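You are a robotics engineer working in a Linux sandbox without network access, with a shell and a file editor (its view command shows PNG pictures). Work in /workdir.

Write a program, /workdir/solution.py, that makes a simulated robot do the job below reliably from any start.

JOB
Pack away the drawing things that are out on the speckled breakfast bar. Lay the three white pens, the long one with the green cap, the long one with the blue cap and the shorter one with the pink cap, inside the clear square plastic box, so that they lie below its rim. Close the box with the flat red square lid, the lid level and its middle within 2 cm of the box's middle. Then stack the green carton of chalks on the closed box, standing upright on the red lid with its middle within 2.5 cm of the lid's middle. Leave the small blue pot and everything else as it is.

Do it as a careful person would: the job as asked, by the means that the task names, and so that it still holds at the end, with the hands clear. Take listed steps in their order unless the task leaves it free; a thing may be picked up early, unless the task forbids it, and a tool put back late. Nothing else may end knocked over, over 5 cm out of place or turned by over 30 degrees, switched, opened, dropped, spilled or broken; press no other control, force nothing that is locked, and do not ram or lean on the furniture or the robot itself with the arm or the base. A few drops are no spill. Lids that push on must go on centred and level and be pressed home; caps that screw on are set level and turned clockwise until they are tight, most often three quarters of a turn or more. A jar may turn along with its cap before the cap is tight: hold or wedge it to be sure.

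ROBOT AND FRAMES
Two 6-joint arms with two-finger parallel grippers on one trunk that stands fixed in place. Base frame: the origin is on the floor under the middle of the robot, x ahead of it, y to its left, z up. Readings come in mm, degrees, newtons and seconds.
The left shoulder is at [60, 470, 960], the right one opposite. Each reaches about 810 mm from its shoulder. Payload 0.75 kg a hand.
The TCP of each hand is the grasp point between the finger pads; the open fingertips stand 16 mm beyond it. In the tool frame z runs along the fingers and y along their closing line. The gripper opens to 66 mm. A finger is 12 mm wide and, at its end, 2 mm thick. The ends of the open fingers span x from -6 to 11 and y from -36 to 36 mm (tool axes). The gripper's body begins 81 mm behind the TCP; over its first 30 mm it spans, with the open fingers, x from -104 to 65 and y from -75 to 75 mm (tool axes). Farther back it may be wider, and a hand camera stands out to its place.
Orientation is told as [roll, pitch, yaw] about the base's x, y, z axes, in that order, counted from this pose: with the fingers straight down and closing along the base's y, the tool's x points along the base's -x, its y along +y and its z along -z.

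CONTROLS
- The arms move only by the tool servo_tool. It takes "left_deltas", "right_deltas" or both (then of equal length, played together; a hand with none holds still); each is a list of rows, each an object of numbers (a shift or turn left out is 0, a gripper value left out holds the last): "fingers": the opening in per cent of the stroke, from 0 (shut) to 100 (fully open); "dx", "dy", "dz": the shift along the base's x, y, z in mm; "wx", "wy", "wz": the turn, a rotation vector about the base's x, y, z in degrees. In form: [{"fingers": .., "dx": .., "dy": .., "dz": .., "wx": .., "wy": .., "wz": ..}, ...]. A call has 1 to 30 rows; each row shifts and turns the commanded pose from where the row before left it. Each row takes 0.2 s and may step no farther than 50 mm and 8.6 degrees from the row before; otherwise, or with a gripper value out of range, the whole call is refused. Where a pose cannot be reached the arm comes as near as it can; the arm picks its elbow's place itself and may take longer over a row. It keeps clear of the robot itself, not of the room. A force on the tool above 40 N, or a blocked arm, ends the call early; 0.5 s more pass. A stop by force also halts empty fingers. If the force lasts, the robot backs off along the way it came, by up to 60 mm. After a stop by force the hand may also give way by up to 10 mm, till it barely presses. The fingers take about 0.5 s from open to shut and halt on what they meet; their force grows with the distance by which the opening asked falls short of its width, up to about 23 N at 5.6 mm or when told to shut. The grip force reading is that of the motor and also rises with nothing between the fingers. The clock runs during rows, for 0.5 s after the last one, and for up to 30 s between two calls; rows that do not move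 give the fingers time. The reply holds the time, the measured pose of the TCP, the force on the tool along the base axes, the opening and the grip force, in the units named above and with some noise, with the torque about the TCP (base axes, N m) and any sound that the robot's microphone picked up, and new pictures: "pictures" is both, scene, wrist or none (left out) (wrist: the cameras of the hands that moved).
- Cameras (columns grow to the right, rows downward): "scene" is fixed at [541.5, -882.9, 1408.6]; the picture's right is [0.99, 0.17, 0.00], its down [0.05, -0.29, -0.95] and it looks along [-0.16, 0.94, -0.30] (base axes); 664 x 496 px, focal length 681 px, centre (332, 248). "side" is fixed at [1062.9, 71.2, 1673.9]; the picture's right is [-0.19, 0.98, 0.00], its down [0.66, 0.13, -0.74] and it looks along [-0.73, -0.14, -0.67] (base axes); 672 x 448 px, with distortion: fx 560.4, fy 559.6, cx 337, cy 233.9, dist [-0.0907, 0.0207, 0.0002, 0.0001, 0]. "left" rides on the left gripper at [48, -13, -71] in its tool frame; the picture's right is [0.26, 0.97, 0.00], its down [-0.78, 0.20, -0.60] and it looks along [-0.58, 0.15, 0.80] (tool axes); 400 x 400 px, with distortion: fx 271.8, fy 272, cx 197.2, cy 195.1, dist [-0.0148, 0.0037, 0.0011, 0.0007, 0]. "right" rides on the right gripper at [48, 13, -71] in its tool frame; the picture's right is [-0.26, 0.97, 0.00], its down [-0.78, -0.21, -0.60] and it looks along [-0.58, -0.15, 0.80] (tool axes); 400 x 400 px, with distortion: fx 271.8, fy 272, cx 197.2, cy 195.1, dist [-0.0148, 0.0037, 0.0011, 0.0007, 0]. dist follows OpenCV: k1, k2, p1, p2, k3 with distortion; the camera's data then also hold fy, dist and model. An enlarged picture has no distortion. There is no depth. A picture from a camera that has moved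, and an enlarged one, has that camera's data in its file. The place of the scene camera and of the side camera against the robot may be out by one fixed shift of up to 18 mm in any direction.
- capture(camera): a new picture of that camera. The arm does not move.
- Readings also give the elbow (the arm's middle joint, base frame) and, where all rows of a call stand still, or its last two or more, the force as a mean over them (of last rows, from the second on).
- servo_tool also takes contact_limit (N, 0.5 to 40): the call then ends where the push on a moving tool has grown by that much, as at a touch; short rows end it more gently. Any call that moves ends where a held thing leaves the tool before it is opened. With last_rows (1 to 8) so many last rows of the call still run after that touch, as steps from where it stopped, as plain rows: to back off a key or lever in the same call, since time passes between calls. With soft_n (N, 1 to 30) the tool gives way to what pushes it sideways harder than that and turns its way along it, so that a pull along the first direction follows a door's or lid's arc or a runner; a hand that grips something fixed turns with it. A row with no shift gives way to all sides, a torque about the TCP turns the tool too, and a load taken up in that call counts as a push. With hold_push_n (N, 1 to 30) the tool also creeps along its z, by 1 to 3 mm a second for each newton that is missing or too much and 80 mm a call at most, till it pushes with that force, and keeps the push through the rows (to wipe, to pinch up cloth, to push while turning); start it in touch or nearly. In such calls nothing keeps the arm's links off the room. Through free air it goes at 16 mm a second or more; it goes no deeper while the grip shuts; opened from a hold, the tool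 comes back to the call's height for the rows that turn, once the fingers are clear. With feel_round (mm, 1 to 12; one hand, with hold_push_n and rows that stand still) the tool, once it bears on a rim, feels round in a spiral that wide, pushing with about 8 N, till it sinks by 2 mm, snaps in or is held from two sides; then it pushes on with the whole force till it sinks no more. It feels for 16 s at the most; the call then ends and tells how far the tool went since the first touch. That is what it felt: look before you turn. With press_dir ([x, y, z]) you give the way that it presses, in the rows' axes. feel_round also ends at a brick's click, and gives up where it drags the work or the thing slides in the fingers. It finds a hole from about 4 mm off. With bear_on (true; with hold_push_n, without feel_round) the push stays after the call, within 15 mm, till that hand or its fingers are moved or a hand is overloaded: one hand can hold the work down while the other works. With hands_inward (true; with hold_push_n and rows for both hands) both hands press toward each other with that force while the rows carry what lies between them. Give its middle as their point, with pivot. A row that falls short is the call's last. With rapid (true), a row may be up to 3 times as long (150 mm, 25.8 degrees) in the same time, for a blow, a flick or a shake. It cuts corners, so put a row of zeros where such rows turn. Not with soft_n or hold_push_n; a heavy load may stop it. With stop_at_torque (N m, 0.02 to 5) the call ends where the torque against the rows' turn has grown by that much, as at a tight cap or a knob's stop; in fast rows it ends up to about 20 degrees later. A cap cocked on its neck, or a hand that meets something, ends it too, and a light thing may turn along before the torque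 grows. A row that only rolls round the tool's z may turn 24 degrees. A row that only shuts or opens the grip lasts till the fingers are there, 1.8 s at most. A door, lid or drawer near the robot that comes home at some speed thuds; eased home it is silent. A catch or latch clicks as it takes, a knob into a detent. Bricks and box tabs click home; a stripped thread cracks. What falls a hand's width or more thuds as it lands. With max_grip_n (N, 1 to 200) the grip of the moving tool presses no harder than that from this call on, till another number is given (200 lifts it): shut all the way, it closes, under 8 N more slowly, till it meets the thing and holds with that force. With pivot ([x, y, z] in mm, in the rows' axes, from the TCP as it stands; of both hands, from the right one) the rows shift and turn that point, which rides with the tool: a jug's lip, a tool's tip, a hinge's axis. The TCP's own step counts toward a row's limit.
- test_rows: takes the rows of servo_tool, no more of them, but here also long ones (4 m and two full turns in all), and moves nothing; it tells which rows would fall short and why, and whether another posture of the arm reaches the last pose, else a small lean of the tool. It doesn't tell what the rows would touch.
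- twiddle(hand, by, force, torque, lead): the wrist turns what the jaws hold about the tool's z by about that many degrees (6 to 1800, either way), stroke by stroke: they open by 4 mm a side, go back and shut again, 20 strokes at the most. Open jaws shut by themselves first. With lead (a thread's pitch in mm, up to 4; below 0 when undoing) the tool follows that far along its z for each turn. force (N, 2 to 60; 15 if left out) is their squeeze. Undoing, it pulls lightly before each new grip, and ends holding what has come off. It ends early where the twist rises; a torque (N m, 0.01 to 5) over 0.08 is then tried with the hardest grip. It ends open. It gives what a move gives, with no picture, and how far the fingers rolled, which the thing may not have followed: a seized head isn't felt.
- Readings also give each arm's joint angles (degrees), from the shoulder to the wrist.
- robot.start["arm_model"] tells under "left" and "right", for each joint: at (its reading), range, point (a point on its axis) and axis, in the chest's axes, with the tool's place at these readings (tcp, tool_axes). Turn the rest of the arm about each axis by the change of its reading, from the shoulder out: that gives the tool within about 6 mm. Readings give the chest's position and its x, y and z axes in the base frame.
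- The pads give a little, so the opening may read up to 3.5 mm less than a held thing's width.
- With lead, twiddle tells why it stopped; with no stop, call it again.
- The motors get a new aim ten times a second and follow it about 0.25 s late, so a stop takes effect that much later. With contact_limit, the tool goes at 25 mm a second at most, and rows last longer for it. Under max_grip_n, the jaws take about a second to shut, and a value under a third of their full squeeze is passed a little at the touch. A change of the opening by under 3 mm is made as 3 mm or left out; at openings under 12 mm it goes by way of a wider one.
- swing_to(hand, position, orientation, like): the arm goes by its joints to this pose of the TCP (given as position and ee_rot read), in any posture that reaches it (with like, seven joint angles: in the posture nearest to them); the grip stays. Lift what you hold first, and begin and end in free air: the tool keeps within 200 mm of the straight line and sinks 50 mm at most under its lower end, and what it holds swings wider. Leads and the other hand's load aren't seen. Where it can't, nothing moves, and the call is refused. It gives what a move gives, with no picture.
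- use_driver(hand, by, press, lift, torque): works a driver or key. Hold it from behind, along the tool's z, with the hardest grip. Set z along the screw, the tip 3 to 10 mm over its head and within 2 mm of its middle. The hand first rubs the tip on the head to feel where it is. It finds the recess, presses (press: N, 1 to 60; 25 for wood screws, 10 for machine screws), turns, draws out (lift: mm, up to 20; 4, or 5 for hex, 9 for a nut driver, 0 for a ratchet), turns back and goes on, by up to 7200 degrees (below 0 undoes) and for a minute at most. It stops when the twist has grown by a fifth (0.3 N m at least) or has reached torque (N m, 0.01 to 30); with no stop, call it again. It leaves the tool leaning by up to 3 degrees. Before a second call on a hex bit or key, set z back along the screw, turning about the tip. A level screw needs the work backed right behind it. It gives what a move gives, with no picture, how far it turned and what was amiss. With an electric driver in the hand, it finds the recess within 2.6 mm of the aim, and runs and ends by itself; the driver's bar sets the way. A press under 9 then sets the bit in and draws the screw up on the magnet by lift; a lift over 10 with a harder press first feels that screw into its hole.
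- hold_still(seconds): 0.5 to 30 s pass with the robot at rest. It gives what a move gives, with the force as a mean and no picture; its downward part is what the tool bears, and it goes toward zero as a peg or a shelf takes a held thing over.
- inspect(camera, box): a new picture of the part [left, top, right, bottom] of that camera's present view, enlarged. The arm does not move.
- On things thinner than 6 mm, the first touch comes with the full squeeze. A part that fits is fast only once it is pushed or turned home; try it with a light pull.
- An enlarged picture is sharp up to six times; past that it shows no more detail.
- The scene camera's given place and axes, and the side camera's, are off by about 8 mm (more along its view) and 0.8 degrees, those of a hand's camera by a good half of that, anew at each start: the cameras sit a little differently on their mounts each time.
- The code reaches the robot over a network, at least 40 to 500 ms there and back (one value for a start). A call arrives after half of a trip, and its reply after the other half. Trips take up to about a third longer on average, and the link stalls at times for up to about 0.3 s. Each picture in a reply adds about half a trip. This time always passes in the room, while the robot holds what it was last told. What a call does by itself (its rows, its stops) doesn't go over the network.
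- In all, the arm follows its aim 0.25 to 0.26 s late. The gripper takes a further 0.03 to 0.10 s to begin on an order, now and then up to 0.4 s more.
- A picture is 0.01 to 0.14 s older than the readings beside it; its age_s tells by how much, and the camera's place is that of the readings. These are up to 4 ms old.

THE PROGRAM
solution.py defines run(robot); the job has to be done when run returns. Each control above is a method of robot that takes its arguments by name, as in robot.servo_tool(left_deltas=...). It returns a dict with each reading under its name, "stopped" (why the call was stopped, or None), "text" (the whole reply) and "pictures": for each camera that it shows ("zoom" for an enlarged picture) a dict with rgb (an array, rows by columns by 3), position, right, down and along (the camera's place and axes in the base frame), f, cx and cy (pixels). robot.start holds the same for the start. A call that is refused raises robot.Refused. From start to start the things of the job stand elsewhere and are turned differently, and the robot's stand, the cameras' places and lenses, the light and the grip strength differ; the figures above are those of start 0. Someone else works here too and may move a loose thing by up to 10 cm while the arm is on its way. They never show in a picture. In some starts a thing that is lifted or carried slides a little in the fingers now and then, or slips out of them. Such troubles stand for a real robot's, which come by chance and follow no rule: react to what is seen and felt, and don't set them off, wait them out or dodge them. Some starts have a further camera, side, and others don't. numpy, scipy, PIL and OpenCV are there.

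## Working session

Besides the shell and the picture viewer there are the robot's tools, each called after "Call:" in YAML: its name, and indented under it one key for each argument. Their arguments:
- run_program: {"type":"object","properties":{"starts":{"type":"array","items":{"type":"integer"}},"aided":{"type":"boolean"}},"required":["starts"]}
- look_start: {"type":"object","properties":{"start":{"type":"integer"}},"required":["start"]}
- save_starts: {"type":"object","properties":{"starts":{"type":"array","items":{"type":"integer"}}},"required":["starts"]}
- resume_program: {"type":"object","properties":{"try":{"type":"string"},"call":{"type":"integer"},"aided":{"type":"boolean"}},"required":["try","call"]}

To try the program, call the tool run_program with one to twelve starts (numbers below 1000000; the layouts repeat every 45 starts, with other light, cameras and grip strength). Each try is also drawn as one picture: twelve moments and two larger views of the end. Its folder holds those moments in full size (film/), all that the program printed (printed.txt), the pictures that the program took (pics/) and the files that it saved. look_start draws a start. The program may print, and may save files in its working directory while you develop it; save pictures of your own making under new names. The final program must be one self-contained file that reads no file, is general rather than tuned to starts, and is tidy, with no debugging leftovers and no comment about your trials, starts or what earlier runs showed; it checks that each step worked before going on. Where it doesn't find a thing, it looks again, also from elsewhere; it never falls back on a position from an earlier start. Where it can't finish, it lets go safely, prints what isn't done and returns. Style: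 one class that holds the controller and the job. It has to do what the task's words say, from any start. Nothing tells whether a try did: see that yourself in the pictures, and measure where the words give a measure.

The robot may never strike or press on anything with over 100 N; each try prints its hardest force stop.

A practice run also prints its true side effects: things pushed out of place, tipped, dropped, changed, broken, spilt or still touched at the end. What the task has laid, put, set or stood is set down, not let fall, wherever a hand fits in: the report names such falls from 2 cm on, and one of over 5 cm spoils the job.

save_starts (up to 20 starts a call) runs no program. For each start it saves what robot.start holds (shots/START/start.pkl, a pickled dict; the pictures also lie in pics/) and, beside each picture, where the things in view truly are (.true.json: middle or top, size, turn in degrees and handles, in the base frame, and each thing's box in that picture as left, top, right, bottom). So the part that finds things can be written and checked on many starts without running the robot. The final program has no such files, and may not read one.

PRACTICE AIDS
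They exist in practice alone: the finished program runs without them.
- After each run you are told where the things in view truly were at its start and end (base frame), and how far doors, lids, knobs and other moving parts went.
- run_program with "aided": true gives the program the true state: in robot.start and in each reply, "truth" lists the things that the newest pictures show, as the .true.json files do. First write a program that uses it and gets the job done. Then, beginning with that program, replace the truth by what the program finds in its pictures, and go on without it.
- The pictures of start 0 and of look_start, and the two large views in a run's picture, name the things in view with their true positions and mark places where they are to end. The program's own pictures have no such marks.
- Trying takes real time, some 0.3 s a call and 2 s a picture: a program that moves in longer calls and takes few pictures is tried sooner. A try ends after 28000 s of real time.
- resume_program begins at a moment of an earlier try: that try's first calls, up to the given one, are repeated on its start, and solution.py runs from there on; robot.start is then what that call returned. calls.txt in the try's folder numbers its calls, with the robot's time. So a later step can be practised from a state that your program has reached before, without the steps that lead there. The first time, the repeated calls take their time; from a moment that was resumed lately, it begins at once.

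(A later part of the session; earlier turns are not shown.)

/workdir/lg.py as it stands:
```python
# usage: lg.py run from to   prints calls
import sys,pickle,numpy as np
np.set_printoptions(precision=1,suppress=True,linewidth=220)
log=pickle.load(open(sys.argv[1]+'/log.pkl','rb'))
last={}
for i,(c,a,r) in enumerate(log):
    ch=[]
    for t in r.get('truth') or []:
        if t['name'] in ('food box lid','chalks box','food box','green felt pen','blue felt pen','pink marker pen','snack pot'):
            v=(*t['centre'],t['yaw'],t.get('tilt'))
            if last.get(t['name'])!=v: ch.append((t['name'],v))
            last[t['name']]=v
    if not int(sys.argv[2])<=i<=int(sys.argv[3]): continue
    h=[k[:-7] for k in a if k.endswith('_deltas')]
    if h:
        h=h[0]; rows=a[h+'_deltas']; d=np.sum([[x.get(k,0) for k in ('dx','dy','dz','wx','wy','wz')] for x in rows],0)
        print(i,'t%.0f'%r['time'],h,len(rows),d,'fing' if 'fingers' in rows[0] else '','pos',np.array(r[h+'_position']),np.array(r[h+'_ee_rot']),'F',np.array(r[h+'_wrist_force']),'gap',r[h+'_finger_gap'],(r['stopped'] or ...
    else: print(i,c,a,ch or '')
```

Call:
run_program:
  starts: [1,4,5,6,11,15]
  aided: true

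```text
start 1: the program ran to its end; ended at 593 s after 256 calls; force stops 0; side effects: none; picture: runs/013_start1/film.png
truly, at the start (base frame, mm): green felt pen middle [312.0, 20.0, 916.0], turned 90.0 degrees; food box middle [386.0, 158.0, 945.0], turned -11.0 degrees; blue felt pen middle [312.0, 270.0, 916.0], turned 90.0 degrees; pink marker pen middle [500.0, 102.0, 917.0], turned 0.0 degrees; food box lid middle [400.0, -100.0, 966.0], turned 0.0 degrees; chalks box middle [582.0, 112.0, 1000.0], turned 0.0 degrees; dumpling press lever middle [380.0, -589.0, 1023.0], turned to 105.0 degrees (shut 0.0, open 105.0); lettuce heart middle [514.0, -524.0, 942.0], turned 0.0 degrees; lettuce heart middle [521.0, -466.0, 940.0], turned 3.0 degrees; dumpling press middle [380.0, -692.0, 935.0], turned 0.0 degrees; salad board middle [515.0, -490.0, 915.0], turned 0.0 degrees; filled dumpling wrapper middle [550.0, -655.0, 931.0], turned 0.0 degrees; blue-sprig dumpling plate middle [550.0, -690.0, 919.0], turned 86.0 degrees; snack pot middle [400.0, -100.0, 935.0], turned 0.0 degrees; filled dumpling wrapper middle [550.0, -725.0, 931.0], turned 0.0 degrees
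truly, at the end (base frame, mm): green felt pen middle [347.0, 169.0, 920.0], turned 123.0 degrees; food box middle [347.0, 165.0, 945.0], turned -11.0 degrees; blue felt pen middle [350.0, 166.0, 933.0], turned 17.0 degrees; pink marker pen middle [401.0, 132.0, 921.0], turned -12.0 degrees; food box lid middle [345.0, 165.0, 981.0], turned -11.0 degrees; chalks box middle [344.0, 162.0, 1078.0], turned 20.0 degrees; dumpling press lever middle [380.0, -589.0, 1023.0], turned to 105.0 degrees (shut 0.0, open 105.0); lettuce heart middle [521.0, -466.0, 940.0], turned 3.0 degrees; lettuce heart middle [514.0, -524.0, 942.0], turned 0.0 degrees; salad board middle [515.0, -490.0, 915.0], turned 0.0 degrees; dumpling press middle [380.0, -692.0, 935.0], turned 0.0 degrees; snack pot middle [400.0, -100.0, 935.0], turned 0.0 degrees
truly, parts that move: dumpling press lever turns from 0 (shut) to 105 (open) degrees: 105 at the start, 105 to 105 on the way, 105 at the end; near bar stool seat turns from -180 (shut) to 180 (open) degrees: -0 at the start, -0 to -0 on the way, -0 at the end
Trouble: the green has left the fingers.
Trouble: the lid has left the fingers.
Trouble: the carton has left the fingers.
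The pens are in the box, the lid is on and the carton stands on it.

start 4: the program ran to its end; ended at 578 s after 275 calls; force stops 0; side effects: none; picture: runs/013_start4/film.png
truly, at the start (base frame, mm): green felt pen middle [312.0, -130.0, 916.0], turned 90.0 degrees; food box middle [389.0, 11.0, 945.0], turned -7.0 degrees; blue felt pen middle [312.0, 120.0, 916.0], turned 90.0 degrees; pink marker pen middle [500.0, -48.0, 917.0], turned 0.0 degrees; food box lid middle [400.0, -250.0, 966.0], turned 0.0 degrees; chalks box middle [592.0, -93.0, 1000.0], turned 0.0 degrees; snack pot middle [400.0, -250.0, 935.0], turned 0.0 degrees
truly, at the end (base frame, mm): green felt pen middle [352.0, 17.0, 920.0], turned 140.0 degrees; food box middle [351.0, 18.0, 945.0], turned -6.0 degrees; blue felt pen middle [351.0, 16.0, 933.0], turned 40.0 degrees; pink marker pen middle [404.0, 24.0, 929.0], turned 10.0 degrees; food box lid middle [350.0, 18.0, 981.0], turned -7.0 degrees; chalks box middle [350.0, 20.0, 1078.0], turned 20.0 degrees; snack pot middle [401.0, -251.0, 935.0], turned 1.0 degrees; dumpling press lever middle [380.0, -739.0, 1023.0], turned to 105.0 degrees (shut 0.0, open 105.0); lettuce heart middle [521.0, -616.0, 940.0], turned 3.0 degrees
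truly, parts that move: dumpling press lever turns from 0 (shut) to 105 (open) degrees: 105 at the start, 105 to 105 on the way, 105 at the end; near bar stool seat turns from -180 (shut) to 180 (open) degrees: -0 at the start, -0 to -0 on the way, -0 at the end
Trouble: the blue has left the fingers.
Trouble: the lid has left the fingers.
Trouble: not seen where expected: carton.
The pens are in the box, the lid is on and the carton stands on it.

start 5: the program ran to its end; ended at 571 s after 236 calls; force stops 0; side effects: none; picture: runs/013_start5/film.png
truly, at the start (base frame, mm): green felt pen middle [362.0, -180.0, 916.0], turned 90.0 degrees; food box middle [417.0, -40.0, 945.0], turned -175.0 degrees; blue felt pen middle [362.0, 70.0, 916.0], turned 90.0 degrees; pink marker pen middle [550.0, -98.0, 917.0], turned 0.0 degrees; food box lid middle [450.0, -300.0, 966.0], turned 0.0 degrees; chalks box middle [674.0, -122.0, 1000.0], turned 0.0 degrees; snack pot middle [450.0, -300.0, 935.0], turned 0.0 degrees
truly, at the end (base frame, mm): green felt pen middle [394.0, 0.0, 920.0], turned 49.0 degrees; food box middle [413.0, 2.0, 945.0], turned -175.0 degrees; blue felt pen middle [408.0, 21.0, 930.0], turned 138.0 degrees; pink marker pen middle [455.0, -7.0, 929.0], turned 49.0 degrees; food box lid middle [400.0, -160.0, 916.0], turned 8.0 degrees; chalks box middle [674.0, -122.0, 1000.0], turned 0.0 degrees; snack pot middle [450.0, -300.0, 935.0], turned 0.0 degrees
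truly, parts that move: near bar stool seat turns from -180 (shut) to 180 (open) degrees: -0 at the start, -0 to -0 on the way, -0 at the end
Trouble: the pink has left the fingers.
Trouble: the lid has left the fingers.
Trouble: no hand can get at the lid.
Trouble: no hand can get at the lid.
Trouble: no hand can get at the lid.
Trouble: no hand can get at the lid.
Trouble: no hand can get at the lid.
Trouble: no hand can get at the lid.
Trouble: no hand can get at the lid.
Trouble: no hand can get at the lid.
Trouble: no hand can get at the lid.
Trouble: no hand can get at the lid.
Trouble: no hand can get at the lid.
Trouble: no hand can get at the lid.
Trouble: no hand can get at the lid.
Trouble: no hand can get at the lid.
Not done: the box is not closed; the carton does not stand on the lid.

start 6: the program ran to its end; ended at 512 s after 242 calls; force stops 0; side effects: none; picture: runs/013_start6/film.png
truly, at the start (base frame, mm): green felt pen middle [312.0, -180.0, 916.0], turned 90.0 degrees; food box middle [361.0, -37.0, 945.0], turned 81.0 degrees; blue felt pen middle [312.0, 70.0, 916.0], turned 90.0 degrees; pink marker pen middle [500.0, -98.0, 917.0], turned 0.0 degrees; food box lid middle [400.0, -300.0, 966.0], turned 0.0 degrees; chalks box middle [667.0, -99.0, 1000.0], turned 0.0 degrees; snack pot middle [400.0, -300.0, 935.0], turned 0.0 degrees
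truly, at the end (base frame, mm): green felt pen middle [364.0, -33.0, 920.0], turned 126.0 degrees; food box middle [361.0, -37.0, 945.0], turned 81.0 degrees; blue felt pen middle [377.0, -34.0, 932.0], turned -154.0 degrees; pink marker pen middle [365.0, -94.0, 929.0], turned 93.0 degrees; food box lid middle [363.0, -38.0, 981.0], turned -9.0 degrees; chalks box middle [363.0, -37.0, 1078.0], turned -11.0 degrees; snack pot middle [424.0, -301.0, 935.0], turned 8.0 degrees; dumpling press lever middle [380.0, -789.0, 1023.0], turned to 105.0 degrees (shut 0.0, open 105.0)
truly, parts that move: near bar stool seat turns from -180 (shut) to 180 (open) degrees: -0 at the start, -0 to -0 on the way, -0 at the end; dumpling press lever turns from 0 (shut) to 105 (open) degrees: 105 at the start, 105 to 105 on the way, 105 at the end
Trouble: not seen where expected: green.
Trouble: the box is not to be seen in its place.
Trouble: not seen where expected: lid.
Trouble: the carton has left the fingers.
The pens are in the box, the lid is on and the carton stands on it.

start 11: the program ran to its end; ended at 431 s after 210 calls; force stops 0; side effects: none; picture: runs/013_start11/film.png
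truly, at the start (base frame, mm): green felt pen middle [362.0, 70.0, 916.0], turned 90.0 degrees; food box middle [436.0, 178.0, 945.0], turned 172.0 degrees; blue felt pen middle [362.0, 320.0, 916.0], turned 90.0 degrees; pink marker pen middle [550.0, 152.0, 917.0], turned 0.0 degrees; food box lid middle [450.0, -50.0, 966.0], turned 0.0 degrees; chalks box middle [726.0, 160.0, 1000.0], turned 0.0 degrees; dumpling press lever middle [430.0, -539.0, 1023.0], turned to 105.0 degrees (shut 0.0, open 105.0); dumpling press middle [430.0, -642.0, 935.0], turned 0.0 degrees; lettuce heart middle [564.0, -474.0, 942.0], turned 0.0 degrees; lettuce heart middle [571.0, -416.0, 940.0], turned 3.0 degrees; salad board middle [565.0, -440.0, 915.0], turned 0.0 degrees; filled dumpling wrapper middle [600.0, -605.0, 931.0], turned 0.0 degrees; snack pot middle [450.0, -50.0, 935.0], turned 0.0 degrees; blue-sprig dumpling plate middle [600.0, -640.0, 919.0], turned 86.0 degrees; filled dumpling wrapper middle [600.0, -675.0, 931.0], turned 0.0 degrees
truly, at the end (base frame, mm): green felt pen middle [409.0, 196.0, 920.0], turned 136.0 degrees; food box middle [414.0, 181.0, 945.0], turned 172.0 degrees; blue felt pen middle [428.0, 170.0, 930.0], turned 36.0 degrees; pink marker pen middle [414.0, 117.0, 928.0], turned -96.0 degrees; food box lid middle [415.0, 179.0, 981.0], turned -8.0 degrees; chalks box middle [415.0, 174.0, 1078.0], turned 30.0 degrees; dumpling press lever middle [430.0, -539.0, 1023.0], turned to 105.0 degrees (shut 0.0, open 105.0); dumpling press middle [430.0, -642.0, 935.0], turned 0.0 degrees; lettuce heart middle [564.0, -474.0, 942.0], turned 0.0 degrees; lettuce heart middle [571.0, -416.0, 940.0], turned 3.0 degrees; salad board middle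 [565.0, -440.0, 915.0], turned 0.0 degrees
truly, parts that move: dumpling press lever turns from 0 (shut) to 105 (open) degrees: 105 at the start, 105 to 105 on the way, 105 at the end; near bar stool seat turns from -180 (shut) to 180 (open) degrees: -0 at the start, -0 to -0 on the way, -0 at the end
Trouble: not seen where expected: pink.
The pens are in the box, the lid is on and the carton stands on it.

start 15: the program ran to its end; ended at 1774 s after 526 calls; force stops 0; side effects: felt pen was dropped, not set down; green felt pen was let fall 5 cm into its place; picture: runs/013_start15/film.png
truly, at the start (base frame, mm): green felt pen middle [312.0, -180.0, 916.0], turned 90.0 degrees; food box middle [366.0, -52.0, 945.0], turned -164.0 degrees; blue felt pen middle [312.0, 70.0, 916.0], turned 90.0 degrees; pink marker pen middle [500.0, -98.0, 917.0], turned 0.0 degrees; food box lid middle [400.0, -300.0, 966.0], turned 0.0 degrees; chalks box middle [677.0, -102.0, 1000.0], turned 0.0 degrees; snack pot middle [400.0, -300.0, 935.0], turned 0.0 degrees; bunch of chrysanthemums middle [690.0, -431.0, 1142.0], turned 0.0 degrees
truly, at the end (base frame, mm): green felt pen middle [337.0, -132.0, 986.0], turned 132.0 degrees; food box middle [366.0, -52.0, 945.0], turned -164.0 degrees; blue felt pen middle [312.0, 70.0, 916.0], turned 90.0 degrees; pink marker pen middle [500.0, -98.0, 917.0], turned 0.0 degrees; food box lid middle [400.0, -300.0, 966.0], turned 0.0 degrees; chalks box middle [677.0, -102.0, 1000.0], turned 0.0 degrees; snack pot middle [400.0, -300.0, 935.0], turned 0.0 degrees; dumpling press lever middle [380.0, -789.0, 1023.0], turned to 105.0 degrees (shut 0.0, open 105.0)
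truly, parts that move: dumpling press lever turns from 0 (shut) to 105 (open) degrees: 105 at the start, 105 to 105 on the way, 105 at the end; near bar stool seat turns from -180 (shut) to 180 (open) degrees: -0 at the start, -0 to -0 on the way, -0 at the end
Trouble: the green has left the fingers.
Trouble: the green was not found.
Trouble: the green was not found.
Trouble: the green was not found.
Trouble: the green was not found.
Trouble: the green was not found.
Trouble: the green was not found.
Trouble: the green was not found.
Trouble: the green was not found.
Trouble: the green was not found.
Trouble: the green was not found.
Trouble: the green was not found.
Trouble: the green was not found.
Trouble: the green was not found.
Trouble: the green was not found.
Trouble: the green was not found.
Not done: the green pen is not in the box; the blue pen is not in the box; the pink pen is not in the box; the box is not closed; the carton does not stand on the lid.
```

```bash
cd /workdir; grep -v -e '> review' -e '< review [TF][ra][ul]' -e settle runs/013_start6/dev.txt | sed -n '/FAULT move lid/,+22p' | cut -c1-170; python3 lg.py runs/013_start6 128 150 | grep -i -e pot -e lid | cut -c1-330; python3 - <<'E'
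import cv2,numpy as np,glob
ims=[cv2.imread(sorted(glob.glob(f'/workdir/runs/013_start{s}/film/*'))[-1]) for s in (5,15)]
print([i.shape for i in ims], sorted(glob.glob('/workdir/runs/013_start5/film/*'))[-4:])
cv2.imwrite('/workdir/v/sv.png',np.hstack(ims))
E
```

```text
[125 t275 w693]    FAULT move lid
[125 t275 w693]    > plan_lid
[125 t275 w693]    < plan_lid merit 11.0 right
[125 t275 w693]    > take
[127 t284 w724]     > verify lid right
[128 t284 w725]      snap right #45 False  q [ 70 -10 153 -86  74  52]
[131 t292 w755]      snap left #46 True [ 0.2 -0.   0.5  0.1  0.1 -0.1] q [ 71  32  57 -53  27 -98]
[131 t292 w755]      < review TROUBLE not seen where expected: lid
[131 t292 w755]     < verify TROUBLE not seen where expected: lid
[131 t292 w755]    < take TROUBLE not seen where expected: lid
[131 t292 w755]   < lay_lid TROUBLE not seen where expected: lid
[131 t292 w755]  < close_box TROUBLE not seen where expected: lid
[131 t292 w755]  > search lid
[136 t308 w809]   snap right #47 True [-0.1  0.8  0.6 -0.   0.   0.1] q [ 33 -44 121  -2  56 123]
[136 t308 w809]   know lid [ 289.  -348.3  918.8] yaw 5.9 tilt 0.7 [-144.3    1.4  -47.1    0.1    0.8    5.6]
[138 t312 w819]   snap right #48 True [ 0.3  0.3 -0.1 -0.1 -0.  -0.1] q [  4 -39  98  30  96 116]
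[138 t312 w820]   know lid [ 288.3 -348.7  921.4] yaw 6.2 tilt 1.7 [-0.7 -0.5  2.6  1.5  0.3  0.3]
[138 t312 w820]  > close_box
[138 t312 w820]   > lay_lid
[138 t312 w820]    > search box
[140 t316 w831]     snap right #49 True [ 0.3  0.2 -0.4  0.1  0.   0. ] q [ 34 -17  93  41  67 105]
[140 t316 w832]     know box [362.9 -37.8 945. ] yaw 81.5 tilt 0.0 [-0.3 -1.1  0.   0.  -0.   0.1]
[142 t319 w844]     snap right #50 True [-0.   0.3  0.1  0.1  0.   0. ] q [ 65 -11  96 -10  49 160]
134 t307 right 30 [-16.1  15.3 169.5 151.9   3.8 -95.3]  pos [ 294.1 -325.2 1129.2] [ 41.2  14.7 -77.9] F [-1.2  1.1 -7.8] gap 66.0  [] [('food box lid', (285.0, -349.0, 916.0, 6.0, 0)), ('snack pot', (424.0, -301.0, 935.0, 8.0, 0))]
[(400, 640, 3), (400, 640, 3)] ['/workdir/runs/013_start5/film/08_307s.png', '/workdir/runs/013_start5/film/09_395s.png', '/workdir/runs/013_start5/film/10_471s.png', '/workdir/runs/013_start5/film/11_571s.png']
```

View /workdir/v/sv.png

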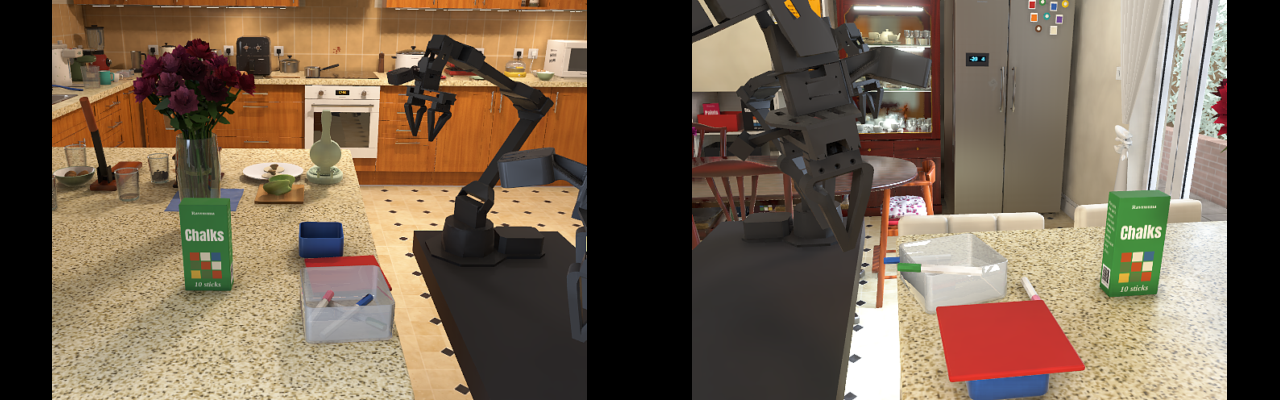

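```bash
cd /workdir && ls && wc -l src/*.py && cat build.sh
```

```text
__pycache__
al.py
ba.py
base.py
base2.py
build.sh
dev.py
dev1.py
ds.py
ed.py
fing.py
fingdata.pkl
fit.py
j_all.py
j_fault.py
j_lid.py
j_pens.py
kin.py
lag.pkl
lg.py
lib.py
main.py
mont.py
off.py
pics
replay.py
runs
shots
slip.py
solution.py
src
start0
sv.py
sv2.py
t_box.py
t_box2.py
t_c.py
t_col.py
t_det.py
t_dist.py
t_f.py
t_fing.py
t_fing2.py
t_lag.py
t_lag2.py
t_lag3.py
t_lay.py
t_m.py
t_map.py
t_path.py
t_pen.py
t_plan.py
t_plan2.py
t_plan3.py
t_prep.py
t_rev.py
t_rev2.py
t_rev3.py
t_shape.py
t_v.py
t_w.py
t_x.py
v
  171 src/a_head.py
  352 src/b_kin.py
  292 src/c_map.py
  391 src/d_find.py
  282 src/e_job.py
  112 src/f_lid.py
  116 src/g_carton.py
    3 src/z_tail.py
 1719 total
#!/bin/bash
# usage: build.sh [jobfile]   (with a job file, dev.py is appended too)
cd /workdir; cat src/*.py > main.py; cp main.py solution.py
if [ -n "$1" ]; then cat dev.py $1 >> solution.py; fi
python3 -m py_compile solution.py
```

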